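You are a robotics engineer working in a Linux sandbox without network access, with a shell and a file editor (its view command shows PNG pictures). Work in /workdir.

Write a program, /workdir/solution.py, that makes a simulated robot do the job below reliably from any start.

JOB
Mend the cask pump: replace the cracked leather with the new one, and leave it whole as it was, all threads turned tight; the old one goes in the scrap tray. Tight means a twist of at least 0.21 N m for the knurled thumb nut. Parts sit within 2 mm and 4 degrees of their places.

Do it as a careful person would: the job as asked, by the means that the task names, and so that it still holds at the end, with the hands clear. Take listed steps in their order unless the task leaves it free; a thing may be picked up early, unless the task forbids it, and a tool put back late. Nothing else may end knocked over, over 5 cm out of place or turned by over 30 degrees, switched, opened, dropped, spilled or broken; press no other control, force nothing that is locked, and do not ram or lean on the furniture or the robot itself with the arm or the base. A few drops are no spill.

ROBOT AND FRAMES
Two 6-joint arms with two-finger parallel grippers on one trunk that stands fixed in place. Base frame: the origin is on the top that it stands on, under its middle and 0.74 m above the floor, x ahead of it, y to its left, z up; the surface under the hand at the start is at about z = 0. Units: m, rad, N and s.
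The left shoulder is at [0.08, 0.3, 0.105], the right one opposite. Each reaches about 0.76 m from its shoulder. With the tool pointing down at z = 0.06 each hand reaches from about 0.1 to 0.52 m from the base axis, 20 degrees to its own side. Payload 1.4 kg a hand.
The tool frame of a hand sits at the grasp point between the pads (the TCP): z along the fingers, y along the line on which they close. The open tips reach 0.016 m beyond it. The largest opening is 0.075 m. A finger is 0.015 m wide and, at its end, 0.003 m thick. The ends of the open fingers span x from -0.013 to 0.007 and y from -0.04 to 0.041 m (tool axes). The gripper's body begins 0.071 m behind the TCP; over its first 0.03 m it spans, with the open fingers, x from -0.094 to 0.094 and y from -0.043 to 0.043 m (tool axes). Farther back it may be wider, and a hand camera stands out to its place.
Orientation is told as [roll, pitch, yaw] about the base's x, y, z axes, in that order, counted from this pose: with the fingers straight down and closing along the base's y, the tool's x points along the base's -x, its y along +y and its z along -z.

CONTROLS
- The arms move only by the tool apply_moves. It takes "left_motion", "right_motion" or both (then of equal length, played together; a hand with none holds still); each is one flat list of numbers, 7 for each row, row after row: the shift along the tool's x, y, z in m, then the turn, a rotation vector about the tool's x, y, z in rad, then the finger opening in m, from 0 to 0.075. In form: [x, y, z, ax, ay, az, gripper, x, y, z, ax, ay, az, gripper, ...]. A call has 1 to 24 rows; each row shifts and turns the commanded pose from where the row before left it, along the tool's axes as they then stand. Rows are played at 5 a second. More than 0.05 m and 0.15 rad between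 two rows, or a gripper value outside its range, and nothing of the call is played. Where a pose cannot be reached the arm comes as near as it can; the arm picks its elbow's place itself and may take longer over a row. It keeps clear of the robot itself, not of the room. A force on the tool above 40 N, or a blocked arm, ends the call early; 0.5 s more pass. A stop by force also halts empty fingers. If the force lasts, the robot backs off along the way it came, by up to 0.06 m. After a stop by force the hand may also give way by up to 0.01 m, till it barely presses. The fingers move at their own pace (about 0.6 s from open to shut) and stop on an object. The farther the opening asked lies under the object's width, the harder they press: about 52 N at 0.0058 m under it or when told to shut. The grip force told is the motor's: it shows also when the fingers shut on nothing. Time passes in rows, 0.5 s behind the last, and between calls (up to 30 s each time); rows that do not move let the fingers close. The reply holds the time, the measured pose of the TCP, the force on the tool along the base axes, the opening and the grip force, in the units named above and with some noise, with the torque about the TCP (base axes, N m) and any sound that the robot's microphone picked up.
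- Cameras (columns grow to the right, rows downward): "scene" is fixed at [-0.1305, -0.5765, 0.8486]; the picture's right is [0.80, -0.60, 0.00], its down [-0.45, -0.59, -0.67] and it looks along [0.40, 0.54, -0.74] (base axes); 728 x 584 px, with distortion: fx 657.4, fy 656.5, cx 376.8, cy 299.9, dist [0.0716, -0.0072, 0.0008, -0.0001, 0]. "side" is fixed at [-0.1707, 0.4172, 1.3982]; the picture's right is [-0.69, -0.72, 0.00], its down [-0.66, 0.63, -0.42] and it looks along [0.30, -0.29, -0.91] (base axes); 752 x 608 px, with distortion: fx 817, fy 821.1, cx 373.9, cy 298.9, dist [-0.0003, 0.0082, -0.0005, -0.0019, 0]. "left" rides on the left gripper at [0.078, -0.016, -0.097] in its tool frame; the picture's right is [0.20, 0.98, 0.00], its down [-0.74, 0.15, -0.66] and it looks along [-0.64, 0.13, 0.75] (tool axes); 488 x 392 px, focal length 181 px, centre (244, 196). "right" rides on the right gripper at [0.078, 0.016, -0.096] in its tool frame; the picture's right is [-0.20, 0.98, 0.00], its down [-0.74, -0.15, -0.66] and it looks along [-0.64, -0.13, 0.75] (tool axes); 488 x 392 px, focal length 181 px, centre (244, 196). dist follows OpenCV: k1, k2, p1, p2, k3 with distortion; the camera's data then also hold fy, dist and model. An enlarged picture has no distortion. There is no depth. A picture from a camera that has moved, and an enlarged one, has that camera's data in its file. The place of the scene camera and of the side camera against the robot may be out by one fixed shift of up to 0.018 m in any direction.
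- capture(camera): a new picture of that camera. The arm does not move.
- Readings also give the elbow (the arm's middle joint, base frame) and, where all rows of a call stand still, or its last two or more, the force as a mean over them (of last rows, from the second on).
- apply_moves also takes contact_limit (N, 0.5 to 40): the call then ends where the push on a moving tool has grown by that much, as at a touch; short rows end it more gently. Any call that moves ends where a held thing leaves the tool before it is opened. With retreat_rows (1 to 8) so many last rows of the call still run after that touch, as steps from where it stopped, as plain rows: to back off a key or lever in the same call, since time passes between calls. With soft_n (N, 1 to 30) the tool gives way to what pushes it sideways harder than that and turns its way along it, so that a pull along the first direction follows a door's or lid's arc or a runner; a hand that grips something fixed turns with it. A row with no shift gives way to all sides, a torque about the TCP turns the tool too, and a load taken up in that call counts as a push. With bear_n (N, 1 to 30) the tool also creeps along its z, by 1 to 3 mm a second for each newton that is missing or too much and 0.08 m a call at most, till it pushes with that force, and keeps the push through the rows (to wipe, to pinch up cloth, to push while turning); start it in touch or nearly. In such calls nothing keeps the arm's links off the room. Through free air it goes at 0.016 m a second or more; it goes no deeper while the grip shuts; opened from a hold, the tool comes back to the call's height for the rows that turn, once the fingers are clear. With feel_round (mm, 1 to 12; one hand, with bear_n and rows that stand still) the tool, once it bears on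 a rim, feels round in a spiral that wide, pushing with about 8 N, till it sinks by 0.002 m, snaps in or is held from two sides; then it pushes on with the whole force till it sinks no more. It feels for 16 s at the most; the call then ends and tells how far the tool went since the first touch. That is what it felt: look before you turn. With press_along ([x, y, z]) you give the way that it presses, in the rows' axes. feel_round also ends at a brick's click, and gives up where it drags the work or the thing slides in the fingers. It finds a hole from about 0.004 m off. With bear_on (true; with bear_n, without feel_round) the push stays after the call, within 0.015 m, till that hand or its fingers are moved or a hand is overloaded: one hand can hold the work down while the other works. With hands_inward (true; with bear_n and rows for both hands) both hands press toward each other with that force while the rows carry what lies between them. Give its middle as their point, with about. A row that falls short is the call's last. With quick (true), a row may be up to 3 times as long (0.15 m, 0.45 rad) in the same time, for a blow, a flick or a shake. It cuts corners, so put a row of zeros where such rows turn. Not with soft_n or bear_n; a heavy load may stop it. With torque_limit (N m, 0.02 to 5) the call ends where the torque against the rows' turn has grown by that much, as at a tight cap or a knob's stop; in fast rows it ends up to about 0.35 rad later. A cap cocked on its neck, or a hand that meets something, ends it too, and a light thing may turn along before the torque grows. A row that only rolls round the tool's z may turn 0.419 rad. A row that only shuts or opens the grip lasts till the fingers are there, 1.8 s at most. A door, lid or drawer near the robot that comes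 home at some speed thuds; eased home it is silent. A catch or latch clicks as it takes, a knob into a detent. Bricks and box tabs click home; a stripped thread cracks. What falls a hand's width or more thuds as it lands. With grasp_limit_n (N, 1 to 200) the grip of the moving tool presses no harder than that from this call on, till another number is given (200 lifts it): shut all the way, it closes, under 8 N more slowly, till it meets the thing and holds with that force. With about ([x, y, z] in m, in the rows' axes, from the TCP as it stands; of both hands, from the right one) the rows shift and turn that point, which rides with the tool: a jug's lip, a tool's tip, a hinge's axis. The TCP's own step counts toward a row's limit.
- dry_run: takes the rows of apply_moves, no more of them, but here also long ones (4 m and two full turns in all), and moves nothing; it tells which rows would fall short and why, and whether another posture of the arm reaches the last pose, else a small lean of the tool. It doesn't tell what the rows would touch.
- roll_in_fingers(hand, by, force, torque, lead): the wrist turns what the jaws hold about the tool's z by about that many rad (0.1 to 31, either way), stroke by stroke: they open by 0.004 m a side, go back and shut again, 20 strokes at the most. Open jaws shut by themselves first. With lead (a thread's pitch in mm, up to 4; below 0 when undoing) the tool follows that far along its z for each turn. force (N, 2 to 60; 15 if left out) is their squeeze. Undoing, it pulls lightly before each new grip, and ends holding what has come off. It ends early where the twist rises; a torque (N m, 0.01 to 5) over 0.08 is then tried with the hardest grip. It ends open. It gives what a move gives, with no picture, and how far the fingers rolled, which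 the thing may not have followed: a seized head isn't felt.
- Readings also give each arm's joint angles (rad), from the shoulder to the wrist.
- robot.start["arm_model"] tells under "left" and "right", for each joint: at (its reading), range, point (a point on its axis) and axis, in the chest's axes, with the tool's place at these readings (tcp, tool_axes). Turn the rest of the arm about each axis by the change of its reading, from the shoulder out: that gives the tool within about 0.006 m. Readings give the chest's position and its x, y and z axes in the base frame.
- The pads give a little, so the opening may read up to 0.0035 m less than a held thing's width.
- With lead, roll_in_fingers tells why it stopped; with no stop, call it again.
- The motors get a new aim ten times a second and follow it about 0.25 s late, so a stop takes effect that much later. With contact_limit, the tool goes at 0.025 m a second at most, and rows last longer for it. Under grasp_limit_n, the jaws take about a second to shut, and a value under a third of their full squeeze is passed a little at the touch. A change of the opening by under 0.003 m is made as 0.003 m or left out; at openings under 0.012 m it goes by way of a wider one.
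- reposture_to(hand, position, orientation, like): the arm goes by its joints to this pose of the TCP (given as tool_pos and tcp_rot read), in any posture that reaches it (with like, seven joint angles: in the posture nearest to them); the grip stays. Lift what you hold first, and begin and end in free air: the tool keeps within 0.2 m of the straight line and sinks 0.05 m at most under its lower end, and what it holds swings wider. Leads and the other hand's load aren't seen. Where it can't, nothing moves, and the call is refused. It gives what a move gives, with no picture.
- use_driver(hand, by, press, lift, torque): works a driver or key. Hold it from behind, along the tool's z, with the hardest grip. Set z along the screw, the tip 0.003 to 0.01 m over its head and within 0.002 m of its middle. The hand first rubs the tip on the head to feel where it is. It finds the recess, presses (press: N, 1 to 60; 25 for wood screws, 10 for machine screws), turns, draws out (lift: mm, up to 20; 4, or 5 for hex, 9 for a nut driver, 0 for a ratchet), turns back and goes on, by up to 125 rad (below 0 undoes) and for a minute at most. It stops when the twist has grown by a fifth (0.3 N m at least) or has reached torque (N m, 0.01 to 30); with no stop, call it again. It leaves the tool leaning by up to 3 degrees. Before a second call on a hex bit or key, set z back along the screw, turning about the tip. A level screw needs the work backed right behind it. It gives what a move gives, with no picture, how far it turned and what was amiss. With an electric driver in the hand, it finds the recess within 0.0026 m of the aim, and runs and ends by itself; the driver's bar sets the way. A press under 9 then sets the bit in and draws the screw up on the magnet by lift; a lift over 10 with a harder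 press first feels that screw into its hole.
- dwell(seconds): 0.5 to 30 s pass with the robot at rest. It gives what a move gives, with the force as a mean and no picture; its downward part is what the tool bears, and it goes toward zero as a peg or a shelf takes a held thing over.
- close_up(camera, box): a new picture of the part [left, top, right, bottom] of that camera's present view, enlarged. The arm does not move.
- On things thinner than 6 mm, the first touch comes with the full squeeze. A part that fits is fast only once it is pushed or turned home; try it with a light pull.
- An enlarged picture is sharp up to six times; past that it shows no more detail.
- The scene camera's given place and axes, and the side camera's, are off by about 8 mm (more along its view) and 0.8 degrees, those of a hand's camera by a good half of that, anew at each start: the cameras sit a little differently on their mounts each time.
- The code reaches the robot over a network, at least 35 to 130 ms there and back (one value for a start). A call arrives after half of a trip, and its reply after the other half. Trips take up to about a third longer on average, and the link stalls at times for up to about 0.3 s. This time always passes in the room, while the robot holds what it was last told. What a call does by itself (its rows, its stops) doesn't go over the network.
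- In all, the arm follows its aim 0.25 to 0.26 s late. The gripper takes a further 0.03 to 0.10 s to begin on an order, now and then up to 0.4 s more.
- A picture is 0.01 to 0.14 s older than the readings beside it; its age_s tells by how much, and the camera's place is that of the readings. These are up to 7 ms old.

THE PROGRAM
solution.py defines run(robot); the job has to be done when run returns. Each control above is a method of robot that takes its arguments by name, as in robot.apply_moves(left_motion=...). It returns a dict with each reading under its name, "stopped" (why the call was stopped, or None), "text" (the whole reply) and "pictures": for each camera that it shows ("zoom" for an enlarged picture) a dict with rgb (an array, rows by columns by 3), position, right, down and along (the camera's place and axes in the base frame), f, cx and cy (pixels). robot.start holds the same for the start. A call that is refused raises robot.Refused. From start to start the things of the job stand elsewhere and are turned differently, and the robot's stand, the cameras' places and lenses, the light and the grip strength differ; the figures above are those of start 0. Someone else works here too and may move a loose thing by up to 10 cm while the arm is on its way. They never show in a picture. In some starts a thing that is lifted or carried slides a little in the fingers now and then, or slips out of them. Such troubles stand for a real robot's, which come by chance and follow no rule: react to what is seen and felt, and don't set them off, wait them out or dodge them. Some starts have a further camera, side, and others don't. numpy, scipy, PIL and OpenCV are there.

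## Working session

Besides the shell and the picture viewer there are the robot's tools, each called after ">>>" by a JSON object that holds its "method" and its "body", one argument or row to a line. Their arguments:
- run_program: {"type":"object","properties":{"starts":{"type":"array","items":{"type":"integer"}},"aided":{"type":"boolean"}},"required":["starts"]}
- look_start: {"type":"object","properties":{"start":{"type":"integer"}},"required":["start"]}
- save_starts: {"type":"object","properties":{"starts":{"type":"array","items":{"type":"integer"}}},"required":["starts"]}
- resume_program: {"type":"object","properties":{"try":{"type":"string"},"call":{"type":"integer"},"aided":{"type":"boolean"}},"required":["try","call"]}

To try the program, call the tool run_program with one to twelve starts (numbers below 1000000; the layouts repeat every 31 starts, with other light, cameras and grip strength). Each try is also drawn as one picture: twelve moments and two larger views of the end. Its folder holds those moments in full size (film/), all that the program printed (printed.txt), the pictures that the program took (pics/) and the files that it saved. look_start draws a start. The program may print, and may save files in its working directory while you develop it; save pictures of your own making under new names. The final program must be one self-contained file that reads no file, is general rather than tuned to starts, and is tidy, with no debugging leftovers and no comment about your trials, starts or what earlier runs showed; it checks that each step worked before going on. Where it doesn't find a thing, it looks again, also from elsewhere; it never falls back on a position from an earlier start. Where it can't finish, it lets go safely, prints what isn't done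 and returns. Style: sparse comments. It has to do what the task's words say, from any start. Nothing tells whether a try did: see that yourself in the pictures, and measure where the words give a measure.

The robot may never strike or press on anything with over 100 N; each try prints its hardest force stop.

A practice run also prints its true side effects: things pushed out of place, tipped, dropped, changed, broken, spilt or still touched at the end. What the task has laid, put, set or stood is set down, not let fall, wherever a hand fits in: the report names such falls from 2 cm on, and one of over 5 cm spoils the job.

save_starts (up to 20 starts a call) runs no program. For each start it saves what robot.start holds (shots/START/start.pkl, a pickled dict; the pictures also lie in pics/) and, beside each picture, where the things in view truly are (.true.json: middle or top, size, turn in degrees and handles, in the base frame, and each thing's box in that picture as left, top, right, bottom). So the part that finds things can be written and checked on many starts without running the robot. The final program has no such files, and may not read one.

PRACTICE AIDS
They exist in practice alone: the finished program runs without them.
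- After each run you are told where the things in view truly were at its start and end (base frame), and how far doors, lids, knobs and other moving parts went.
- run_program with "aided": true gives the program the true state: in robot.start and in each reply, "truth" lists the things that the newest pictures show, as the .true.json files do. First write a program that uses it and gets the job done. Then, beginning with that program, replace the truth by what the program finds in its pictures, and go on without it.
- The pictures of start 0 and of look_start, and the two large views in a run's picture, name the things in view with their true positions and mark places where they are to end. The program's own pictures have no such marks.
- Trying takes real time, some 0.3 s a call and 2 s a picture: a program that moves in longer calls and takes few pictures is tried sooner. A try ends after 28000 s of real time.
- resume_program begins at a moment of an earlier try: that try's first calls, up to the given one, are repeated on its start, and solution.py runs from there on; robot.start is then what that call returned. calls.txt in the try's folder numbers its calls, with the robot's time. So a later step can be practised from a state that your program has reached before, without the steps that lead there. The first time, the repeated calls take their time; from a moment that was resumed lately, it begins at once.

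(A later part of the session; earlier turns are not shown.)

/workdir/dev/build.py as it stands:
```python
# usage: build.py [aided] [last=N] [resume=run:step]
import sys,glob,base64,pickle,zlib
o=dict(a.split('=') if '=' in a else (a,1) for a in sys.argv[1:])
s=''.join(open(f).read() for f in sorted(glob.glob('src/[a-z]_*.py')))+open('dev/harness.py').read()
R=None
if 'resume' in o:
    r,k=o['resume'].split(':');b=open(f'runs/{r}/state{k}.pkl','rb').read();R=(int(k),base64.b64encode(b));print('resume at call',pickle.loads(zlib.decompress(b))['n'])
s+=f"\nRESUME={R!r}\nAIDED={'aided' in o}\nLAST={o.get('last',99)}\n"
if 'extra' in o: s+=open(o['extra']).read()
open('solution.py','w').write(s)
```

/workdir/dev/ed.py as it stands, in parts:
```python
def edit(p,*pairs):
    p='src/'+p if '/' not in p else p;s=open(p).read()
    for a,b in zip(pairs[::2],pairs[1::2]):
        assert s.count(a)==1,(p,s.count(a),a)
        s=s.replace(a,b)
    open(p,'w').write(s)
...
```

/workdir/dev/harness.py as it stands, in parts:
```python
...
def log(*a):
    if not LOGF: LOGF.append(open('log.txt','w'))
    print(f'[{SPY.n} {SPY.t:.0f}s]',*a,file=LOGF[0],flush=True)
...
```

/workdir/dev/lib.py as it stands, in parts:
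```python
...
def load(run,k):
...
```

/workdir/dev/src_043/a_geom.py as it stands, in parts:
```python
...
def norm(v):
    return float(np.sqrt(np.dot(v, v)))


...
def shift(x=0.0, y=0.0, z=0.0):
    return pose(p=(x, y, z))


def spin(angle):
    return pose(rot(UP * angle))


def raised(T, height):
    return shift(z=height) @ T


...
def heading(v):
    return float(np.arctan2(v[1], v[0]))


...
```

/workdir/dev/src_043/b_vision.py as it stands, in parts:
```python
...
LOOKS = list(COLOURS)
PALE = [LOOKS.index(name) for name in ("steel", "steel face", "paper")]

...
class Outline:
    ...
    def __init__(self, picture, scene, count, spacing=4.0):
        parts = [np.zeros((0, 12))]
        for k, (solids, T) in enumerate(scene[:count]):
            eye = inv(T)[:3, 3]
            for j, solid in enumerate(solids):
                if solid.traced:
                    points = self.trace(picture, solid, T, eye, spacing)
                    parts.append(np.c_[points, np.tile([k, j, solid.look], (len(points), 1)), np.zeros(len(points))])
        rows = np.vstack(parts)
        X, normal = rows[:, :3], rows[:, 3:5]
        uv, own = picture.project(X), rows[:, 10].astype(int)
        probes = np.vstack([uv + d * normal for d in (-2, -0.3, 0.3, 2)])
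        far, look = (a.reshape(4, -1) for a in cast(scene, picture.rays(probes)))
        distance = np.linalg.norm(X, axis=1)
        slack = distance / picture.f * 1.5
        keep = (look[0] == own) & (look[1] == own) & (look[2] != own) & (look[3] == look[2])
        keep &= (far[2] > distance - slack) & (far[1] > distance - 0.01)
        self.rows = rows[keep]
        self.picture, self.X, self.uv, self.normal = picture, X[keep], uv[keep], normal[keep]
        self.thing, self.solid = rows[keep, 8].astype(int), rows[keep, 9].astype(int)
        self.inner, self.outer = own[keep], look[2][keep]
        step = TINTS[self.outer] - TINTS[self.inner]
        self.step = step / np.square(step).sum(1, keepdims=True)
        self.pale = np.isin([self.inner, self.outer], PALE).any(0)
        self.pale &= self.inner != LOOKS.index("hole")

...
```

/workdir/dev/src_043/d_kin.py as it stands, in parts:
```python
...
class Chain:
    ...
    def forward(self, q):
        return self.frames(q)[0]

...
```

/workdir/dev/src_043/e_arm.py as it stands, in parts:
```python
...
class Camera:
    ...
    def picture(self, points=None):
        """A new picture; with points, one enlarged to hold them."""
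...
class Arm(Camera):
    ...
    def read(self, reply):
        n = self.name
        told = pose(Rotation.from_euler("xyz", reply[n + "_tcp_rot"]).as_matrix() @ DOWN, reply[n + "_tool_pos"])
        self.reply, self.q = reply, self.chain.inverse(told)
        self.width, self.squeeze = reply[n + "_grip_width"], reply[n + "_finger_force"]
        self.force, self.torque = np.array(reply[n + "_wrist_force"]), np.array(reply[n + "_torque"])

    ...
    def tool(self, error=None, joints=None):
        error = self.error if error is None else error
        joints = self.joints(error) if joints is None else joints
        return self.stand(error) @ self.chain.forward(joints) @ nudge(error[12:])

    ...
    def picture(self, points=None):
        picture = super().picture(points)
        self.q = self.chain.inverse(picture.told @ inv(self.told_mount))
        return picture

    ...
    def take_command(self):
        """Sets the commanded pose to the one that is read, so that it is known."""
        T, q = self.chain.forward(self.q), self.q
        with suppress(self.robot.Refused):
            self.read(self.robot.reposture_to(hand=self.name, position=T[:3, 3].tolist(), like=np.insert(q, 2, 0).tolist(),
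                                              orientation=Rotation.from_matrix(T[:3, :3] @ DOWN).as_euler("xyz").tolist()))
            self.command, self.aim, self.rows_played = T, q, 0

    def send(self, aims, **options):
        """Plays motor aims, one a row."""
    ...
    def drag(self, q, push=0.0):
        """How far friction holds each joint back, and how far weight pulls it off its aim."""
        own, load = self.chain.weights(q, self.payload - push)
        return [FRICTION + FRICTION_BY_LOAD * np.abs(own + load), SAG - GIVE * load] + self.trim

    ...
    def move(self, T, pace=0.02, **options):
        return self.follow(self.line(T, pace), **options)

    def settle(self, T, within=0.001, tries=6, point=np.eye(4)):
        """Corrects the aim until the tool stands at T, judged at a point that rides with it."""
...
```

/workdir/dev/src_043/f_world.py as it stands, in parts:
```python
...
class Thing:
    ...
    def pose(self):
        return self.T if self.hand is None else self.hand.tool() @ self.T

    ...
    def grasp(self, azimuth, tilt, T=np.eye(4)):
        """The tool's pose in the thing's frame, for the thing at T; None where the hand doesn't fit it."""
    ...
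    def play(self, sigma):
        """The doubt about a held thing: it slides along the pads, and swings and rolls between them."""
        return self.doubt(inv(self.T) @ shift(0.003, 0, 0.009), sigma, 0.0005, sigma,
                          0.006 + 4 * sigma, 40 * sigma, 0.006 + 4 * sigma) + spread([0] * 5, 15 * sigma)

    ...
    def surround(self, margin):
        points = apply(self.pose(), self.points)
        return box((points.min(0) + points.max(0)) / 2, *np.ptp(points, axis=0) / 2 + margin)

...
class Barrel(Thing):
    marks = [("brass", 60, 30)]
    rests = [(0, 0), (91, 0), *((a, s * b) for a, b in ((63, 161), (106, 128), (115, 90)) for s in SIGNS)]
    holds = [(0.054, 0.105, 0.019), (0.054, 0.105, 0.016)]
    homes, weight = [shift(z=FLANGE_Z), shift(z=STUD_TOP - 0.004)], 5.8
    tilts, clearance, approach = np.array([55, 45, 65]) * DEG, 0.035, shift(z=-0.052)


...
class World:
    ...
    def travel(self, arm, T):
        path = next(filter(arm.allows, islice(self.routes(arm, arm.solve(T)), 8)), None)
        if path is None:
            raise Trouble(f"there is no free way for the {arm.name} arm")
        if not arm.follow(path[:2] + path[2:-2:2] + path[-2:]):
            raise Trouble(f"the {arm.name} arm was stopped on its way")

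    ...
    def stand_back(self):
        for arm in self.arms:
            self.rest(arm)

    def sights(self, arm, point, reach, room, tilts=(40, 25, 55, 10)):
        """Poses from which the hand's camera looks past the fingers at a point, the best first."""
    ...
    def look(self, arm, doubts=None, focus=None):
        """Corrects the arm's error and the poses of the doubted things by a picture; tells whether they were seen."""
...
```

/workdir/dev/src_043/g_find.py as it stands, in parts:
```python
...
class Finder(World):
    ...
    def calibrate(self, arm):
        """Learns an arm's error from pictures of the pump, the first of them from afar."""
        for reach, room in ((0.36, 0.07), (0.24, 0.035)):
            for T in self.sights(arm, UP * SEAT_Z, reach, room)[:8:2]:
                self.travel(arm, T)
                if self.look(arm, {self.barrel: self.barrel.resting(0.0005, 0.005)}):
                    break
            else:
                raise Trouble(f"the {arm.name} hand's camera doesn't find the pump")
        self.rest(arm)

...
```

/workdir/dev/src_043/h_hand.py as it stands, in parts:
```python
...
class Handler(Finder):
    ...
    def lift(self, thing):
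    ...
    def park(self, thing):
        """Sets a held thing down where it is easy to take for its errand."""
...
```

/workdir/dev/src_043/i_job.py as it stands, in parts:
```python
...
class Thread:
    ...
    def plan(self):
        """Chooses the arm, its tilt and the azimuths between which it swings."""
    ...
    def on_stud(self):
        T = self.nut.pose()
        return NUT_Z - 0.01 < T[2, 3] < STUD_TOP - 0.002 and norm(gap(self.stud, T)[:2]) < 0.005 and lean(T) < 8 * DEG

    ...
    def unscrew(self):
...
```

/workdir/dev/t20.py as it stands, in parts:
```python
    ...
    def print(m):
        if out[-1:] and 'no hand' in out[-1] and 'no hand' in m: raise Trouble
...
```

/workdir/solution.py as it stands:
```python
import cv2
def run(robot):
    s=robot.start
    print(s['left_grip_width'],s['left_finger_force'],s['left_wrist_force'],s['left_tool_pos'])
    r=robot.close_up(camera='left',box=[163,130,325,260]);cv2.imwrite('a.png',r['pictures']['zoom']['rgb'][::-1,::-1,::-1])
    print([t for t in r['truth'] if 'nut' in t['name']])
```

```bash
cd /workdir && python dev/build.py && cat > dev/t36.py <<'E'
exec(open('dev/lib.py').read())
for d,lo,hi in (('043_start57',1040,1160),('043_start24',1254,1322),('043_start21',1200,1900)):
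    print(d)
    for l in open(f'runs/{d}/lags.txt'):
        n,a,st,pl,rows,*v=eval(l)
        if lo<=n<=hi and st[-2:]==['lower','move']:
            q0,q,aim,goal,prev,fr,sag=map(np.array,v);k=LEVERS*1000
            print(n,rows,'need',(goal-q0)*k,'miss',(q-goal)*k,'fr',fr*k,'sag',sag*k)
    print(q)
E
python dev/t36.py
```

```text
043_start57
1049 130 need [  0.4   0.2  13.6 -11.2   1.    0. ] miss [-0.3 -5.6 -3.7  4.8  0.1 -0. ] fr [3.3 4.6 5.5 3.5 3.2 1.3] sag [ 1.1 -3.   0.2 -0.2 -0.4  0.2]
1058 177 need [  0.5   1.2  12.9 -11.1   0.9   0.1] miss [ 0.4 -0.7 -5.2 -1.2  1.7  0. ] fr [0.8 2.5 3.2 3.3 3.5 0.9] sag [ 2.1 -2.4 -0.7  0.1 -0.7  0.5]
1069 228 need [ -2.    0.2  14.  -11.3  -0.4   0. ] miss [ 0.3 -1.1 -5.4 -1.3  0.4  0. ] fr [0.4 2.3 2.1 3.4 2.5 1. ] sag [ 2.8 -3.4 -0.5 -0.1 -1.4  0.6]
1080 281 need [ -1.8   0.9  14.8 -10.2  -0.3   0. ] miss [-0.9 -0.5 -5.7 -0.3 -1.9 -0.5] fr [0.5 1.5 3.4 3.  2.8 1.1] sag [ 2.1 -2.6 -3.3  0.4 -1.9  0.3]
1088 326 need [ -1.1  -0.2  13.9 -11.4   0.2   0. ] miss [ 0.7 -0.4 -6.8  1.2 -1.1 -0.3] fr [0.7 2.2 2.7 3.  2.4 1.1] sag [ 2.3 -3.3 -3.9  0.4 -2.5  0.3]
1096 371 need [ -0.4   0.7  13.4 -11.5   0.   -0.1] miss [ 0.9  0.7 -7.8  0.1  0.   0.3] fr [0.8 1.5 2.2 3.1 1.8 1.3] sag [ 3.1 -2.8 -4.4  0.3 -1.9  0.5]
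1105 441 need [ -0.9   6.5  15.6 -16.    0.1  -0.2] miss [ 0.9 -1.1 -9.9  3.1 -0.5  0. ] fr [0.8 7.3 1.8 3.1 1.8 1.3] sag [ 3.1 -2.8 -4.4  0.3 -1.9  0.5]
1139 95 need [ -0.7   2.5  12.6 -10.8  -0.1  -0.2] miss [ 0.  -0.7 -5.6 -1.3 -0.3 -0. ] fr [1.2 1.6 4.2 3.8 1.  0.6] sag [ 0.4  0.4 -3.7 -1.5  0.2 -0.4]
1150 146 need [ -0.1  -1.7  13.7 -11.4   0.3   0.3] miss [ 1.9 -1.6 -4.6 -1.9  0.  -0.1] fr [2.4 2.9 5.4 4.6 1.  0.7] sag [ 0.8 -2.9 -1.  -2.8  1.2 -0.4]
[ 0.8 -0.6  2.5  0.4  1.5 -0. ]
043_start24
1268 295 need [ -1.3   1.2  12.5 -11.   -0.3   0.2] miss [ 0.7 -0.4 -8.2  7.1 -0.1  0.4] fr [ 2.7 10.   4.9  2.8  3.4  0.8] sag [ 4.1 -3.9  1.2  0.7 -1.3  0.4]
1277 342 need [ -0.8   1.1  12.1 -10.8   0.2   0. ] miss [ 0.3  0.9 -9.3  8.  -1.6 -0.3] fr [0.8 9.4 4.5 1.8 3.2 0.8] sag [ 4.8 -3.3  0.7 -0.8 -1.   0.1]
1288 393 need [ -1.    0.6  11.9 -10.9  -0.1  -0.1] miss [-1.1 -0.6 -7.5  3.2 -3.   0. ] fr [1.1 7.4 2.3 2.  4.3 1. ] sag [ 5.8 -6.   1.2 -0.7  0.1  0.5]
1299 445 need [ -0.7   1.4  13.6 -10.5   0.5   0.3] miss [ 1.2 -0.7 -8.7  4.5 -0.3 -0.1] fr [0.9 4.5 2.6 2.4 4.3 0.9] sag [ 6.  -5.3 -1.1  1.3  0.1  0.1]
1309 494 need [ -0.6   1.8  11.6 -10.7   0.1  -0. ] miss [  1.3   0.  -10.7   5.1   1.6   0.1] fr [0.8 3.1 2.3 3.3 4.7 1.1] sag [ 6.1 -2.8 -2.4  1.7 -0.3  0. ]
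1320 545 need [ -1.1   0.8  12.9 -11.9  -1.1   0. ] miss [-1.  -0.6 -6.7  7.  -2.3  0. ] fr [0.7 5.6 4.  2.3 3.5 0.6] sag [ 6.3 -5.3 -0.6  1.9 -1.4  0.6]
[ 0.6  0.3  1.7  1.   0.8 -1.3]
043_start21
1305 312 need [ 0.6  0.7 10.  -9.8  0.4 -0. ] miss [-0.4 -0.5 -9.   7.5 -0.9  0.3] fr [1.2 5.4 3.2 1.9 2.4 0.8] sag [ 0.8  0.2 -4.3  0.1 -0.1  0.1]
1316 363 need [ -0.2   0.8  13.3 -11.   -0.2  -0.1] miss [-0.3 -0.4 -8.6  2.7 -0.8  0. ] fr [1.2 3.9 2.8 2.7 2.7 0.6] sag [ 0.9  2.6 -4.7 -0.7 -0.3  0.4]
1327 414 need [  0.    0.1  13.2 -11.2   0.1   0.1] miss [-0.3 -3.3 -3.9  3.9 -0.7  0.1] fr [1.1 1.9 4.8 2.6 0.9 0.5] sag [-0.5  2.2 -0.4 -0.8 -0.1 -0.2]
[ 0.7  0.5  1.3  1.   0.8 -1.2]
```

```bash
cd /workdir && cat dev/build.py dev/x23.py dev/final.py dev/lib.py; grep -l feel_round dev/*.py runs/*/solution.py | head
```

```text
# usage: build.py [aided] [last=N] [resume=run:step]
import sys,glob,base64,pickle,zlib
o=dict(a.split('=') if '=' in a else (a,1) for a in sys.argv[1:])
s=''.join(open(f).read() for f in sorted(glob.glob('src/[a-z]_*.py')))+open('dev/harness.py').read()
R=None
if 'resume' in o:
    r,k=o['resume'].split(':');b=open(f'runs/{r}/state{k}.pkl','rb').read();R=(int(k),base64.b64encode(b));print('resume at call',pickle.loads(zlib.decompress(b))['n'])
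s+=f"\nRESUME={R!r}\nAIDED={'aided' in o}\nLAST={o.get('last',99)}\n"
if 'extra' in o: s+=open(o['extra']).read()
open('solution.py','w').write(s)
SEED,PART,UPTO,TRIES,PLAN=0,(.5,.9),2,4,[('nut0',3),('nut1',3)]

_steps=Job.steps
def drop_steps(job):
    rng=np.random.default_rng(int(abs(job.arms[0].wide.told[0,3])*1e6)+SEED)
    def test(t,home):
        def go():
            if not done:
                job.fetch(t);arm=t.hand
                place=job.best_place(arm,t,inv(t.T),any_way_round(home) if t is not job.barrel else [home])[1]
                path=job.route(arm,arm.solve(raised(place,t.clearance)@inv(t.T)))
                k=int(len(path)*rng.uniform(*PART));arm.follow(path[:k+1:2]+[path[k]])
                done.append(1);arm.grip=OPEN;T=t.pose();arm.payload=0
                t.give(None);arm.follow(path[k::-1][:5],grasp_limit_n=200)
                log('DROP',t.name,T[:3,3]*1000);raise Lost(t,'was dropped')
            job.set_aside(t)
        done=[];n=SPY.n
        try: job.persist(go);print('RECOVERED',t.name,SPY.n-n,job.mishaps);log('RECOVERED');return True
        except Trouble as e: print('FAILED',t.name,e);log('FAILED');job.give_up();return False
    def drops():
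        for name,k in PLAN:
            t=job.nuts[int(name[3])] if name[:3]=='nut' else getattr(job,name)
            home=raised(STUDS[int(name[3])],STUD_TOP-NUT_Z) if name[:3]=='nut' else t.homes[0]
            for _ in range(k):
                if not test(t,home): break
    return _steps(job)[:UPTO]+[drops,job.stand_back]
Job.steps=drop_steps
import glob,re
s=''.join(open(f).read() for f in sorted(glob.glob('src/[a-z]_*.py')))
s=''.join(l for l in s.splitlines(True) if not re.match(r'\s*log(_\w+)?\(',l))
open('solution.py','w').write(s);compile(s,'solution.py','exec');print(len(s.splitlines()),'lines')
import glob,json,pickle,time,sys
for f in sorted(glob.glob('src/[a-z]_*.py')): exec(compile(open(f).read(),f,'exec'))
_s=open('dev/pm.py').read();exec(_s[_s.index('def draw'):_s.index('FG=dict')])
np.set_printoptions(precision=1,suppress=True,linewidth=190)
log=lambda *a:None
log_leaflet=log_look=log_match=log_trouble=log
class Fake:
    def __init__(s,n):
        s.start=pickle.load(open(f'shots/{n}/start.pkl','rb'));s.tr={}
        for f in glob.glob(f'shots/{n}/pics/*.true.json'):
            for t in json.load(open(f))['things']: s.tr[t['name']]=t
        s.C=(np.array(s.tr['pump barrel']['centre'])+[.018,0,0])*[1,1,0]
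    def capture(s,camera): return dict(pictures=s.start['pictures'])
    def close_up(s,camera,box):
        d=s.start['pictures'][camera];p=Picture(d);k=min(2.5,p.size[0]/(box[2]-box[0]))
        rgb=cv2.resize(p.rgb[box[1]:box[3],box[0]:box[2]],None,fx=k,fy=k,interpolation=cv2.INTER_CUBIC)
        return dict(pictures=dict(zoom={**d,'rgb':rgb,'dist':None,'f':d['f']*k,'cx':(d['cx']-box[0])*k,'cy':(d['cy']-box[1])*k}))
import zlib
def load(run,k):
    st=pickle.loads(zlib.decompress(open(f'runs/{run}/state{k}.pkl','rb').read()))
    class R: start=st['S']
    job=Job(R);arms={a.name:a for a in job.arms}
    for a,d in zip(job.arms+job.cameras,st['A']): vars(a).update(d)
    for t,d in zip(job.threads,st['H']): vars(t).update(d);t.arm=arms.get(t.arm)
    for t,(T,h,w) in zip(job.things,st['T']): t.T,t.hand,t.width=T,arms.get(h),w
    return job

def pics(d):
    import os
    F=sorted(glob.glob(d+'/pics/*.png'),key=lambda f:int(os.path.basename(f).split('_')[0]))
    N=[int(l.split()[0]) for l in open(d+'/calls.txt') if 'capture' in l or 'close_up' in l]
    return list(zip(N,[f[:-3]+'json' for f in F[len(F)-len(N):]]))
def getpic(f):
    j=json.load(open(f));return Picture({**j,'rgb':cv2.imread(f[:-4]+'png')[...,::-1].copy()})
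```

```bash
cd /workdir && python - <<'E'
exec(open('dev/ed.py').read())
edit('src/f_world.py','(0.054, 0.105, 0.019), (0.054, 0.105, 0.016)','(0.054, 0.105, 0.016), (0.054, 0.105, 0.016)')
edit('src/g_find.py','''            for T in self.sights(arm, UP * SEAT_Z, reach, room)[:8:2]:
                self.travel''','''            for T in (T for scale in (1, 0.6, 0.3) for T in self.sights(arm, UP * SEAT_Z, reach, room * scale)[:8:2]):
                self.travel''')
edit('src/b_vision.py','''        keep = (look[0] == own) & (look[1] == own)''','''        keep = (STUFF[look[0]] == STUFF[own]) & (look[1] == own)''',
'''PALE = [''','''STUFF = np.array([LOOKS.index(name.split()[0]) for name in LOOKS])
PALE = [''')
E
cat > dev/x24.py <<'E'

_steps=Job.steps
def true_nut(job,th):
    th.arm.picture(th.nut.surround(.03))
    t=min((t for t in SPY.truth if 'nut' in t['name']),key=lambda t:norm(t['centre']-job.C-th.stud[:3,3]))
    return (t['centre']-job.C-th.stud[:3,3])*1000-[0,0,8.5],t['tilt']
def feel_steps(job):
    rng=np.random.default_rng(1)
    def trials():
        for th in job.threads:
            if not th.on_stud(): continue
            th.plan();th.unscrew();arm,nut=th.arm,th.nut
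            top=raised(th.stud,STUD_TOP-NUT_Z)@spin(th.high-heading(inv(nut.T)[:3,2]))
            for (bear,wide),off in product(((3,6),(8,6),(5,11)),(0,2,3.5)):
                arm.take_command();arm.trim*=0
                o=rot(UP*rng.uniform(0,7))[0]*off*MM
                arm.move(raised(top,.004)@inv(nut.T),.003)
                job.look(arm,{nut:nut.play(.001)},nut.surround(.025)-UP*.015)
                arm.settle(shift(*o)@raised(top,.002)@inv(nut.T),.0007,4,point=nut.T)
                p0=gap(top,nut.pose())[:3]*1000;t0=SPY.t
                try: r=SPY.apply_moves(**{arm.name+'_motion':[0,0,0,0,0,0,arm.grip]*2},bear_n=bear,feel_round=wide,press_along=(-arm.tool()[2,:3]).tolist())
                except SPY.Refused as e: print(e);raise SystemError
                arm.read(r);log('FEEL',r['stopped'],[l for l in r['text'].split('\n') if 'felt' in l or 'sank' in l or len(l)>80])
                arm.command,arm.aim=arm.chain.forward(arm.q),arm.q;f=arm.force;t1=SPY.t;p1=gap(top,nut.pose())[:3]*1000
                arm.take_command()
                log('RESULT',arm.name[0],bear,wide,'from',p0,'to',p1,'true',*true_nut(job,th),f'{t1-t0:.0f}s',f)
                arm.move(raised(arm.tool(),.004+top[2,3]-nut.pose()[2,3]),.003)
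            job.lift(nut);job.park(nut)
    return _steps(job)[:1]+[trials]
Job.steps=feel_steps
TRIES=2
E
python dev/build.py extra=dev/x24.py
```

```text
(no output)
```

>>> {"method": "run_program", "body": {
  "starts": [57,24,21,43,17,23],
  "aided": true
}}

```text
start 57: the program ran to its end; ended at 1179 s after 788 calls; force stops 0; side effects: none; picture: runs/045_start57/film.png
truly, at the start (base frame, m): new leather middle [0.144, 0.15, 0.01], turned -110.0 degrees; pump barrel middle [0.239, 0.05, 0.151], turned -90.0 degrees; knurled thumb nut middle [0.257, 0.114, 0.089], turned -90.0 degrees; knurled thumb nut middle [0.257, -0.014, 0.089], turned -90.0 degrees; scrap top [0.217, -0.22, 0.004], turned -90.0 degrees; leaflet middle [0.432, 0.426, 0.133], turned -92.0 degrees; scrap tray middle [0.217, -0.22, 0.011], turned -90.0 degrees
truly, at the end (base frame, m): new leather middle [0.144, 0.15, 0.01], turned -110.0 degrees; pump barrel middle [0.239, 0.05, 0.151], turned -90.0 degrees; knurled thumb nut middle [0.316, 0.234, 0.014], turned 57.0 degrees; knurled thumb nut middle [0.378, -0.271, 0.009], turned -154.0 degrees; scrap top [0.217, -0.22, 0.004], turned -90.0 degrees; scrap tray middle [0.217, -0.22, 0.011], turned -90.0 degrees; leaflet middle [0.432, 0.426, 0.133], turned -92.0 degrees
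Held up: the nut slipped out.
ALL DONE

start 24: the program ran to its end; ended at 1697 s after 1031 calls; force stops 2, the hardest at 40 N; side effects: none; picture: runs/045_start24/film.png
truly, at the start (base frame, m): new leather middle [0.179, 0.23, 0.01], turned -79.0 degrees; pump barrel middle [0.289, 0.05, 0.151], turned -90.0 degrees; knurled thumb nut middle [0.307, 0.114, 0.089], turned -90.0 degrees; knurled thumb nut middle [0.307, -0.014, 0.089], turned -90.0 degrees; scrap top [0.267, -0.22, 0.004], turned -90.0 degrees; leaflet middle [0.556, 0.235, 0.133], turned -102.0 degrees; scrap tray middle [0.267, -0.22, 0.011], turned -90.0 degrees
truly, at the end (base frame, m): new leather middle [0.179, 0.23, 0.01], turned -79.0 degrees; pump barrel middle [0.289, 0.05, 0.151], turned -91.0 degrees; knurled thumb nut middle [0.282, 0.323, 0.009], turned -131.0 degrees; knurled thumb nut middle [0.307, -0.014, 0.096], turned -146.0 degrees; scrap top [0.267, -0.22, 0.004], turned -90.0 degrees; scrap tray middle [0.267, -0.22, 0.011], turned -90.0 degrees; leaflet middle [0.556, 0.235, 0.133], turned -102.0 degrees
Held up: the nut sticks.
Held up: the nut sticks.
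GAVE UP Lost('the nut sticks')

start 21: the program ran to its end; ended at 1850 s after 1061 calls; force stops 1, the hardest at 43 N; side effects: none; picture: runs/045_start21/film.png
truly, at the start (base frame, m): new leather middle [0.237, 0.208, 0.01], turned 167.0 degrees; pump barrel middle [0.339, 0.1, 0.151], turned -90.0 degrees; knurled thumb nut middle [0.357, 0.164, 0.089], turned -90.0 degrees; knurled thumb nut middle [0.357, 0.036, 0.089], turned -90.0 degrees; scrap top [0.317, -0.17, 0.004], turned -90.0 degrees; scrap tray middle [0.317, -0.17, 0.011], turned -90.0 degrees; leaflet middle [0.627, 0.291, 0.133], turned -87.0 degrees
truly, at the end (base frame, m): new leather middle [0.237, 0.208, 0.01], turned 167.0 degrees; pump barrel middle [0.339, 0.101, 0.151], turned -90.0 degrees; knurled thumb nut middle [0.328, 0.374, 0.009], turned 28.0 degrees; knurled thumb nut middle [0.33, -0.314, 0.009], turned 43.0 degrees; scrap top [0.317, -0.17, 0.004], turned -90.0 degrees; scrap tray middle [0.317, -0.17, 0.011], turned -90.0 degrees; leaflet middle [0.627, 0.291, 0.133], turned -87.0 degrees
Held up: the nut sticks.
ALL DONE

start 43: the program ran to its end; ended at 1604 s after 1057 calls; force stops 0; side effects: none; picture: runs/045_start43/film.png
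truly, at the start (base frame, m): new leather middle [0.226, 0.394, 0.01], turned -21.0 degrees; pump barrel middle [0.239, 0.15, 0.151], turned -90.0 degrees; knurled thumb nut middle [0.257, 0.214, 0.089], turned -90.0 degrees; knurled thumb nut middle [0.257, 0.086, 0.089], turned -90.0 degrees; scrap top [0.217, -0.12, 0.004], turned -90.0 degrees; scrap tray middle [0.217, -0.12, 0.011], turned -90.0 degrees; leaflet middle [0.458, 0.548, 0.133], turned -109.0 degrees
truly, at the end (base frame, m): new leather middle [0.226, 0.394, 0.01], turned -21.0 degrees; pump barrel middle [0.24, 0.15, 0.151], turned -90.0 degrees; knurled thumb nut middle [0.286, 0.203, 0.033], turned -77.0 degrees; knurled thumb nut middle [0.371, -0.039, 0.009], turned -175.0 degrees; scrap top [0.217, -0.12, 0.004], turned -90.0 degrees; scrap tray middle [0.217, -0.12, 0.011], turned -90.0 degrees; leaflet middle [0.458, 0.548, 0.133], turned -109.0 degrees
Held up: the nut lies where no hand can take it.
ALL DONE

start 17: the program ran to its end; ended at 1520 s after 962 calls; force stops 0; side effects: none; picture: runs/045_start17/film.png
truly, at the start (base frame, m): new leather middle [0.244, 0.061, 0.01], turned -144.0 degrees; pump barrel middle [0.339, 0.1, 0.151], turned -90.0 degrees; knurled thumb nut middle [0.357, 0.164, 0.089], turned -90.0 degrees; knurled thumb nut middle [0.357, 0.036, 0.089], turned -90.0 degrees; scrap top [0.317, -0.17, 0.004], turned -90.0 degrees; scrap tray middle [0.317, -0.17, 0.011], turned -90.0 degrees; leaflet middle [0.535, 0.436, 0.133], turned -78.0 degrees
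truly, at the end (base frame, m): new leather middle [0.244, 0.061, 0.01], turned -144.0 degrees; pump barrel middle [0.339, 0.1, 0.151], turned -90.0 degrees; knurled thumb nut middle [0.236, -0.042, 0.009], turned -159.0 degrees; knurled thumb nut middle [0.292, 0.283, 0.009], turned -122.0 degrees; scrap top [0.317, -0.17, 0.004], turned -90.0 degrees; leaflet middle [0.535, 0.436, 0.133], turned -78.0 degrees; scrap tray middle [0.317, -0.17, 0.011], turned -90.0 degrees
ALL DONE

start 23: the program ran to its end; ended at 1607 s after 930 calls; force stops 0; side effects: none; picture: runs/045_start23/film.png
truly, at the start (base frame, m): new leather middle [0.142, 0.058, 0.01], turned 72.0 degrees; pump barrel middle [0.289, -0.05, 0.151], turned -90.0 degrees; knurled thumb nut middle [0.307, 0.014, 0.089], turned -90.0 degrees; knurled thumb nut middle [0.307, -0.114, 0.089], turned -90.0 degrees; scrap top [0.267, -0.32, 0.004], turned -90.0 degrees; scrap tray middle [0.267, -0.32, 0.011], turned -90.0 degrees; leaflet middle [0.517, 0.219, 0.133], turned -71.0 degrees
truly, at the end (base frame, m): new leather middle [0.142, 0.058, 0.01], turned 72.0 degrees; pump barrel middle [0.289, -0.05, 0.151], turned -90.0 degrees; knurled thumb nut middle [0.319, 0.111, 0.009], turned -150.0 degrees; knurled thumb nut middle [0.42, -0.313, 0.009], turned 36.0 degrees; scrap top [0.267, -0.32, 0.004], turned -90.0 degrees; scrap tray middle [0.267, -0.32, 0.011], turned -90.0 degrees; leaflet middle [0.517, 0.219, 0.133], turned -71.0 degrees
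Held up: the nut sticks.
ALL DONE
```

```bash
cd /workdir; grep -h FEEL runs/045_*/log.txt | sed -E 's/^[^ ]+ [^ ]+ FEEL//; s/[0-9.-]+/#/g' | cut -c1-260 | sort | uniq -c | sort -rn | head -8; for s in 57 24 17 43; do echo $s; grep -h RESULT runs/045_start$s/log.txt | cut -d' ' -f4- | sed 's/from //; s/true //' | head -18; done
```

```text
     73  None []
     32  stopped in row # (left hand): it sank and bears again, or is held from two sides; the commanded pose is now the measured one ['stopped in row # (left hand): it sank and bears again, or is held from two sides; the commanded pose is now the measured one']
     19  stopped in row # (right hand): it sank and bears again, or is held from two sides; the commanded pose is now the measured one ['stopped in row # (right hand): it sank and bears again, or is held from two sides; the commanded pose is now the measured one']
      1  None ['left hand out of reach, approached as far as the arm can: row # (row #: joint # at its end (# is at the shoulder); short by # m and # rad)']
      1  None ["left hand out of reach, approached as far as the arm can: row # (row #: the arm would meet the robot's body; short by # m and # rad)"]
57
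r 3 6 [-0.7 -1.1  1.7] to [ 2.4 -0.2 -8.5] [0.  0.  7.5] 0 18s [-5.7  0.3  2.8]
r 3 6 [ 2.8 -1.3  0.8] to [ 1.  -0.5 -9.3] [0.  0.  7.5] 0 19s [3.5 3.8 3.2]
r 3 6 [ 1.8 -3.5  3. ] to [ 2.8 -0.4 -8.9] [0.  0.  7.5] 0 19s [-4.7  4.7  3.8]
r 8 6 [-0.9 -0.2  1.9] to [ 1.1  0.3 -8. ] [0.  0.  7.5] 0 16s [ 0.2 -0.2  2.9]
r 8 6 [-2.2 -3.7  2.4] to [ 1.8 -0.2 -9.9] [0.  0.  7.5] 0 19s [4.6 2.5 8.5]
r 8 6 [-2.5 -0.6  6.4] to [ 1.4 -0.4 -7.3] [0.  0.  7.5] 0 11s [ 0.4 -0.9  1.8]
r 5 11 [ 0.8 -1.4  0.3] to [ 1.4 -0.6 -6.5] [0.  0.  8.5] 6 18s [-0.3 -0.3  1.7]
r 5 11 [-1.9 -0.2  2.5] to [ 2.2 -1.3 -7.4] [0.  0.  7.5] 0 8s [1.5 0.7 1. ]
r 5 11 [-4.6  2.7  1.9] to [-7.  10.1 -5.5] [-8.  10.   9.5] 3 9s [1.  1.  0.7]
24
l 3 6 [-0.4 -0.3  2.8] to [ 0.3  0.9 -6.5] [0.  0.  7.5] 0 6s [-1.1  0.1  1.4]
l 3 6 [ 3.4 -0.1  2.4] to [ 16.8  -9.4 -13.7] [ 16.  -10.    0.5] 6 12s [-1.   0.1  1.9]
l 3 6 [ 2.2 -3.2  2.1] to [ 12.1 -13.8 -13.2] [ 12.  -13.    1.5] 8 9s [-0.8  0.9  1.8]
l 8 6 [-1.5 -0.5  0.3] to [  2.6   0.5 -11.5] [0.  0.  7.5] 0 18s [-5.1 -0.2  8.2]
l 8 6 [-1.6 -0.3  0.2] to [ 0.8  0.4 -6.4] [-1.   1.   9.5] 4 18s [13.3 -9.3  1.5]
l 8 6 [-3.6  0.1 -0.1] to [-0.4  0.6 -5.6] [-1.   0.   8.5] 8 9s [-4.   3.7  2.6]
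l 5 11 [-0.2  1.1  1. ] to [ 14.5 -14.7 -13.5] [ 14.  -15.    1.5] 8 7s [-1.   0.   0.4]
l 5 11 [-2.  -0.3  1.6] to [ 0.4  1.1 -8.1] [0.  0.  8.5] 3 18s [11.8 -7.7 -1.1]
l 5 11 [-2.7  3.1  0.1] to [-3.2  3.5 -7. ] [-1.   0.   9.5] 10 18s [ 22.7 -15.7  -3.1]
r 3 6 [ 0.6 -0.2  1.5] to [ 0.1 -1.4 -9.4] [0.  0.  7.5] 0 18s [-3.4 -1.5  5.1]
r 3 6 [ 0.4 -0.1 -0.2] to [ 0.2 -2.2 -7.8] [0.  0.  7.5] 0 13s [-0.2 -1.4  0.3]
r 3 6 [-3.2  2.3  1.7] to [-16.    8.  -14.4] [-16.    9.    0.5] 4 16s [-0.5 -0.7  1.5]
r 8 6 [0.1 0.3 2.3] to [ 1.   3.8 -0.3] [ 3.   5.  15.5] 9 18s [ 4.3 -2.4  9.3]
r 8 6 [0.2 0.6 2.2] to [ 2.8  6.5 -0.5] [ 3.   8.  15.5] 11 18s [3.6 2.2 7.6]
r 8 6 [-1.1 -2.8  2.1] to [  1.4  -1.4 -10.7] [0.  0.  7.5] 0 18s [-1.9  4.6  9.1]
r 5 11 [-0.1 -1.9 -5.8] to [ 1.5 -1.4 -9.1] [0.  0.  7.5] 0 19s [-6.1 -2.4  6.7]
r 5 11 [-1.3 -2.9 -6.3] to [ 1.4 -2.9 -9.6] [0.  0.  7.5] 0 19s [5.4 8.1 4.9]
r 5 11 [-1.  -2.8 -5.1] to [ 0.3 -1.2 -9.2] [0.  0.  7.5] 0 19s [-3.3 -3.9  5. ]
17
l 3 6 [0.7 1.1 1.9] to [ 1.6  1.4 -7.9] [-0.   0.   7.5] 0 18s [-8.8 -1.1  7.6]
l 3 6 [-0.6  0.4 -6.5] to [ 2.  -0.5 -7.7] [-0.   0.   7.5] 0 18s [-0.5  1.8  5.5]
l 3 6 [ 1.3 -2.8  1.5] to [ 17.2  -2.3 -13.8] [17.  -3.   0.5] 2 17s [-0.9  0.9  1.1]
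l 8 6 [-0.2 -1.1  2.3] to [ 25.5  -6.5 -23.2] [25.  -7.  -6.5] 9 10s [-1.7  0.   1.9]
l 8 6 [-2.1 -1.4  1.7] to [ 23.3  -6.5 -19.1] [23.  -7.  -2.5] 13 20s [14.6 -6.  -1. ]
l 8 6 [-4.8 -2.5  3.2] to [ 8.3 -6.1 -6.4] [ 7.  -9.  10.5] 9 19s [-2.3  1.4  9.6]
l 5 11 [0.7 3.4 2.3] to [-1.1 -0.2 -8.6] [-0.   0.   7.5] 0 19s [-1.3  3.4  8.6]
l 5 11 [-2.6 -0.5  1.4] to [12.3 -1.3 -5.6] [11.  -4.  10.5] 8 19s [-1.7  0.6  7.2]
l 5 11 [-2.3  4.4  1.8] to [-0.5  0.5 -8. ] [-0.   0.   7.5] 0 15s [-2.8  3.   2.2]
r 3 6 [-0.6 -0.1  1.6] to [-0.2  0.6 -7.9] [-0.   0.   7.5] 0 9s [1.2 1.6 1.2]
r 3 6 [ 2.7  0.2 -0.1] to [ 1.5  0.4 -8. ] [-0.   0.   7.5] 0 18s [4.5 6.4 5.2]
r 3 6 [-4.7  2.5  1.4] to [-14.7  10.1 -13.5] [-15.    7.    0.5] 4 13s [-0.5 -0.5  2.4]
r 8 6 [-0.4 -0.8  0.8] to [-0.8  3.4 -9.6] [-0.   0.   7.5] 0 19s [5.2 2.6 9.6]
r 8 6 [ 3.3 -0.   3.5] to [ 2.7  3.1 -1. ] [ 3.   2.  15.5] 9 18s [-0.4 -5.9  9.7]
r 8 6 [-1.4 -2.4  2.6] to [ 0.4  0.8 -7.3] [-0.   0.   7.5] 0 5s [ 0.2  1.1 -0.3]
r 5 11 [ 0.9 -1.3  0.5] to [-0.2  1.5 -7.8] [-0.   0.   7.5] 0 19s [4.7 0.1 5.9]
r 5 11 [ 0.6 -2.4  1.6] to [ 1.3  0.2 -9.1] [-0.   0.   7.5] 0 19s [0.9 3.  2.5]
r 5 11 [-4.8 -1.9  2.1] to [ 1.2  0.7 -6. ] [-0.   0.   7.5] 0 12s [1.6 0.  0.1]
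43
l 3 6 [0.1 1.8 2.1] to [16.5 -0.6 -6. ] [15.  -3.   9.5] 5 18s [-0.9 -0.4  3.4]
l 3 6 [ 0.1 -1.   0.8] to [-0.5  1.2 -7.4] [0.  0.  7.5] 0 11s [-2.2  0.4  0.3]
l 3 6 [ 2.5 -2.9  1.9] to [ 15.   -8.5 -13.5] [15.  -9.   0.5] 7 8s [0.9 0.6 2.6]
l 8 6 [0.  0.5 1.5] to [15.   0.1 -7.8] [15.  -2.  10.5] 6 19s [-4.7  0.7 10.9]
l 8 6 [-0.9 -0.5  0.3] to [ 19.5  -7.3 -13.8] [19.  -8.   0.5] 4 5s [-1.3  0.3  3. ]
l 8 6 [-4.7 -0.2  0. ] to [ 0.6 -1.5 -7.3] [ 0.  -1.   7.5] 5 9s [-2.3  0.6  1.6]
l 5 11 [-0.3  1.5  0.2] to [ 17.1  -4.3 -14.3] [16.  -6.   0.5] 4 9s [-1.3  0.9  2.4]
l 5 11 [-4.4 -0.8  1.4] to [  2.    1.8 -12.9] [0.  0.  7.5] 0 19s [ 1.  -7.8  4.4]
l 5 11 [-2.7  2.4  0.9] to [17.2 -2.  -6.1] [17.  -2.   8.5] 4 16s [0.6 0.7 0.8]
r 3 6 [-1.4 -0.8  2.6] to [ 0.3  0.4 -7.8] [0.  0.  7.5] 0 9s [0.2 0.1 1.3]
r 3 6 [2.3 2.6 4.6] to [-1.4  2.7 -0.7] [-4.   3.  14.5] 4 18s [-3.8 -2.   2.4]
r 3 6 [-3.   3.5  6.3] to [-11.1   8.5  -4.6] [-11.    8.    9.5] 2 12s [-0.6  0.9  0.3]
r 8 6 [-1.  -0.3  1.7] to [-3.8  2.4 -0.6] [-4.   2.  15.5] 11 18s [2.4 1.5 7.7]
r 8 6 [0.9 1.4 0.3] to [-0.1  1.  -6.9] [0.  0.  7.5] 0 8s [-0.9 -0.3 -0.3]
r 8 6 [-1.9 -3.8 -0.5] to [-3.5 -3.6 -2.1] [-3.  -3.  13.5] 7 18s [2.3 1.7 7.9]
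r 5 11 [-0.1  1.   0.7] to [ 2.9 -0.8 -8.5] [0.  0.  7.5] 0 18s [1.2 3.  8.4]
r 5 11 [ 1.4 -4.6  0.6] to [-0.5 -0.3 -8.1] [0.  0.  7.5] 0 19s [5.9 6.2 5.8]
r 5 11 [-9.2 -2.8  1.5] to [-24.3 -22.2 -55.5] [-26.  -22.  -41.5] 2 15s [-1.2 -3.3  3.4]
```

```bash
cd /workdir && cat > dev/x25.py <<'E'

def id_steps(job):
    rng=np.random.default_rng(1)
    def ident():
        job.stand_back()
        arm=job.arms[1];th=job.threads[1];th.plan();nut=th.nut;arm=th.arm
        job.travel(arm,raised(th.stud,.04)@nut.grasp(th.high,th.tilt)@shift(z=-.06))
        arm.take_command();q0=arm.q.copy();fr,sag=arm.drag(q0);k=LEVERS*1000;D=[]
        def go(tag,aims):
            arm.send(aims);D.append((tag,(arm.aim-q0-sag)*k,(arm.q-q0)*k))
        tri=np.r_[np.arange(0,11),np.arange(10,-11,-1),np.arange(-10,11)]
        for x in tri: go('stair',[q0+sag+x/k])
        go('still',[arm.aim]*10)
        for x in (-12,12,-12,12): go('ramp',list(np.linspace(arm.aim,q0+sag+x/k,13)[1:]))
        for x in (-12,12,-8,8,-6,6,-5,5): go('step',[q0+sag+x/k]*2)
        for hold in (1,2):
          for _ in range(7):
            c=rng.normal(size=6)*2/k;n=10
            go(f'dither{hold}',[q0+sag+c+fr*a*(-1)**i for i,a in enumerate(np.linspace(1.6,.5,n)) for _ in range(hold)]+[q0+sag+c])
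        for x in (-12,12,-12,12): go('ramp',list(np.linspace(arm.aim,q0+sag+x/k,13)[1:]))
        pickle.dump((q0,fr*k,sag*k,D),open('id.pkl','wb'))
    return [ident]
Job.steps=id_steps
TRIES=1
E
python dev/build.py extra=dev/x25.py
```

```text
(no output)
```

>>> {"method": "run_program", "body": {
  "starts": [24,57,21],
  "aided": true
}}

```text
start 24: the program ran to its end; ended at 183 s after 118 calls; force stops 0; side effects: none; picture: runs/046_start24/film.png
truly, at the start (base frame, m): new leather middle [0.179, 0.23, 0.01], turned -79.0 degrees; pump barrel middle [0.289, 0.05, 0.151], turned -90.0 degrees; knurled thumb nut middle [0.307, 0.114, 0.089], turned -90.0 degrees; knurled thumb nut middle [0.307, -0.014, 0.089], turned -90.0 degrees; scrap top [0.267, -0.22, 0.004], turned -90.0 degrees; leaflet middle [0.556, 0.235, 0.133], turned -102.0 degrees; scrap tray middle [0.267, -0.22, 0.011], turned -90.0 degrees
truly, at the end (base frame, m): new leather middle [0.179, 0.23, 0.01], turned -79.0 degrees; pump barrel middle [0.289, 0.05, 0.151], turned -90.0 degrees; knurled thumb nut middle [0.307, 0.114, 0.089], turned -90.0 degrees; knurled thumb nut middle [0.307, -0.014, 0.089], turned -90.0 degrees; scrap top [0.267, -0.22, 0.004], turned -90.0 degrees; scrap tray middle [0.267, -0.22, 0.011], turned -90.0 degrees; leaflet middle [0.556, 0.235, 0.133], turned -102.0 degrees
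ALL DONE

start 57: the program ran to its end; ended at 183 s after 118 calls; force stops 0; side effects: none; picture: runs/046_start57/film.png
truly, at the start (base frame, m): new leather middle [0.144, 0.15, 0.01], turned -110.0 degrees; pump barrel middle [0.239, 0.05, 0.151], turned -90.0 degrees; knurled thumb nut middle [0.257, 0.114, 0.089], turned -90.0 degrees; knurled thumb nut middle [0.257, -0.014, 0.089], turned -90.0 degrees; scrap top [0.217, -0.22, 0.004], turned -90.0 degrees; leaflet middle [0.432, 0.426, 0.133], turned -92.0 degrees; scrap tray middle [0.217, -0.22, 0.011], turned -90.0 degrees
truly, at the end (base frame, m): new leather middle [0.144, 0.15, 0.01], turned -110.0 degrees; pump barrel middle [0.239, 0.05, 0.151], turned -90.0 degrees; knurled thumb nut middle [0.257, 0.114, 0.089], turned -90.0 degrees; knurled thumb nut middle [0.257, -0.014, 0.089], turned -90.0 degrees; scrap top [0.217, -0.22, 0.004], turned -90.0 degrees; scrap tray middle [0.217, -0.22, 0.011], turned -90.0 degrees; leaflet middle [0.432, 0.426, 0.133], turned -92.0 degrees
ALL DONE

start 21: the program ran to its end; ended at 217 s after 125 calls; force stops 0; side effects: none; picture: runs/046_start21/film.png
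truly, at the start (base frame, m): new leather middle [0.237, 0.208, 0.01], turned 167.0 degrees; pump barrel middle [0.339, 0.1, 0.151], turned -90.0 degrees; knurled thumb nut middle [0.357, 0.164, 0.089], turned -90.0 degrees; knurled thumb nut middle [0.357, 0.036, 0.089], turned -90.0 degrees; scrap top [0.317, -0.17, 0.004], turned -90.0 degrees; scrap tray middle [0.317, -0.17, 0.011], turned -90.0 degrees; leaflet middle [0.627, 0.291, 0.133], turned -87.0 degrees
truly, at the end (base frame, m): new leather middle [0.237, 0.208, 0.01], turned 167.0 degrees; pump barrel middle [0.339, 0.1, 0.151], turned -90.0 degrees; knurled thumb nut middle [0.357, 0.164, 0.089], turned -90.0 degrees; knurled thumb nut middle [0.357, 0.036, 0.089], turned -90.0 degrees; scrap top [0.317, -0.17, 0.004], turned -90.0 degrees; scrap tray middle [0.317, -0.17, 0.011], turned -90.0 degrees; leaflet middle [0.627, 0.291, 0.133], turned -87.0 degrees
ALL DONE
```

```bash
cd /workdir; cat > dev/t37.py <<'E'
import pickle,glob,numpy as np,cv2
F=sorted(glob.glob('runs/046_*/id.pkl'));W,H=560,170;im=np.full((6*H,len(F)*W,3),255,np.uint8)
for c,f in enumerate(F):
    q0,fr,sag,D=pickle.load(open(f,'rb'));A=np.array([d[1] for d in D]);Q=np.array([d[2] for d in D]);print(f,np.round(q0,2),np.round(fr,1),np.round(sag,1))
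    for j in range(6):
        P=lambda v:np.int32(np.c_[c*W+5+np.arange(len(v))*6.3,j*H+H/2-v*6.5])
        for g in(-10,-5,0,5,10): cv2.polylines(im,[P(np.full(len(A),g))],0,(220,220,220))
        cv2.polylines(im,[P(A[:,j])],0,(160,160,160));cv2.polylines(im,[P(Q[:,j])],0,(255,0,0))
        for p in P(A[:,j]-Q[:,j]): cv2.circle(im,tuple(p.tolist()),2,(0,0,255),-1)
cv2.imwrite('/tmp/m.png',im)
E
python dev/t37.py
```

```text
runs/046_start21/id.pkl [ 0.53  0.62  0.88  1.52  0.8  -1.43] [2.2 8.4 5.3 3.3 3.2 1.1] [ 0.  -0.6 -1.2 -0.2  0.   0. ]
runs/046_start24/id.pkl [ 0.49  0.21  1.46  1.32  0.8  -1.36] [2.2 6.3 5.4 3.4 3.2 1.1] [ 0.  -0.6 -1.2 -0.2  0.   0. ]
runs/046_start57/id.pkl [ 0.62  0.21  1.45  1.38  0.79 -1.44] [2.2 6.3 5.4 3.2 3.2 1.1] [ 0.  -0.6 -1.2 -0.2  0.   0. ]
```

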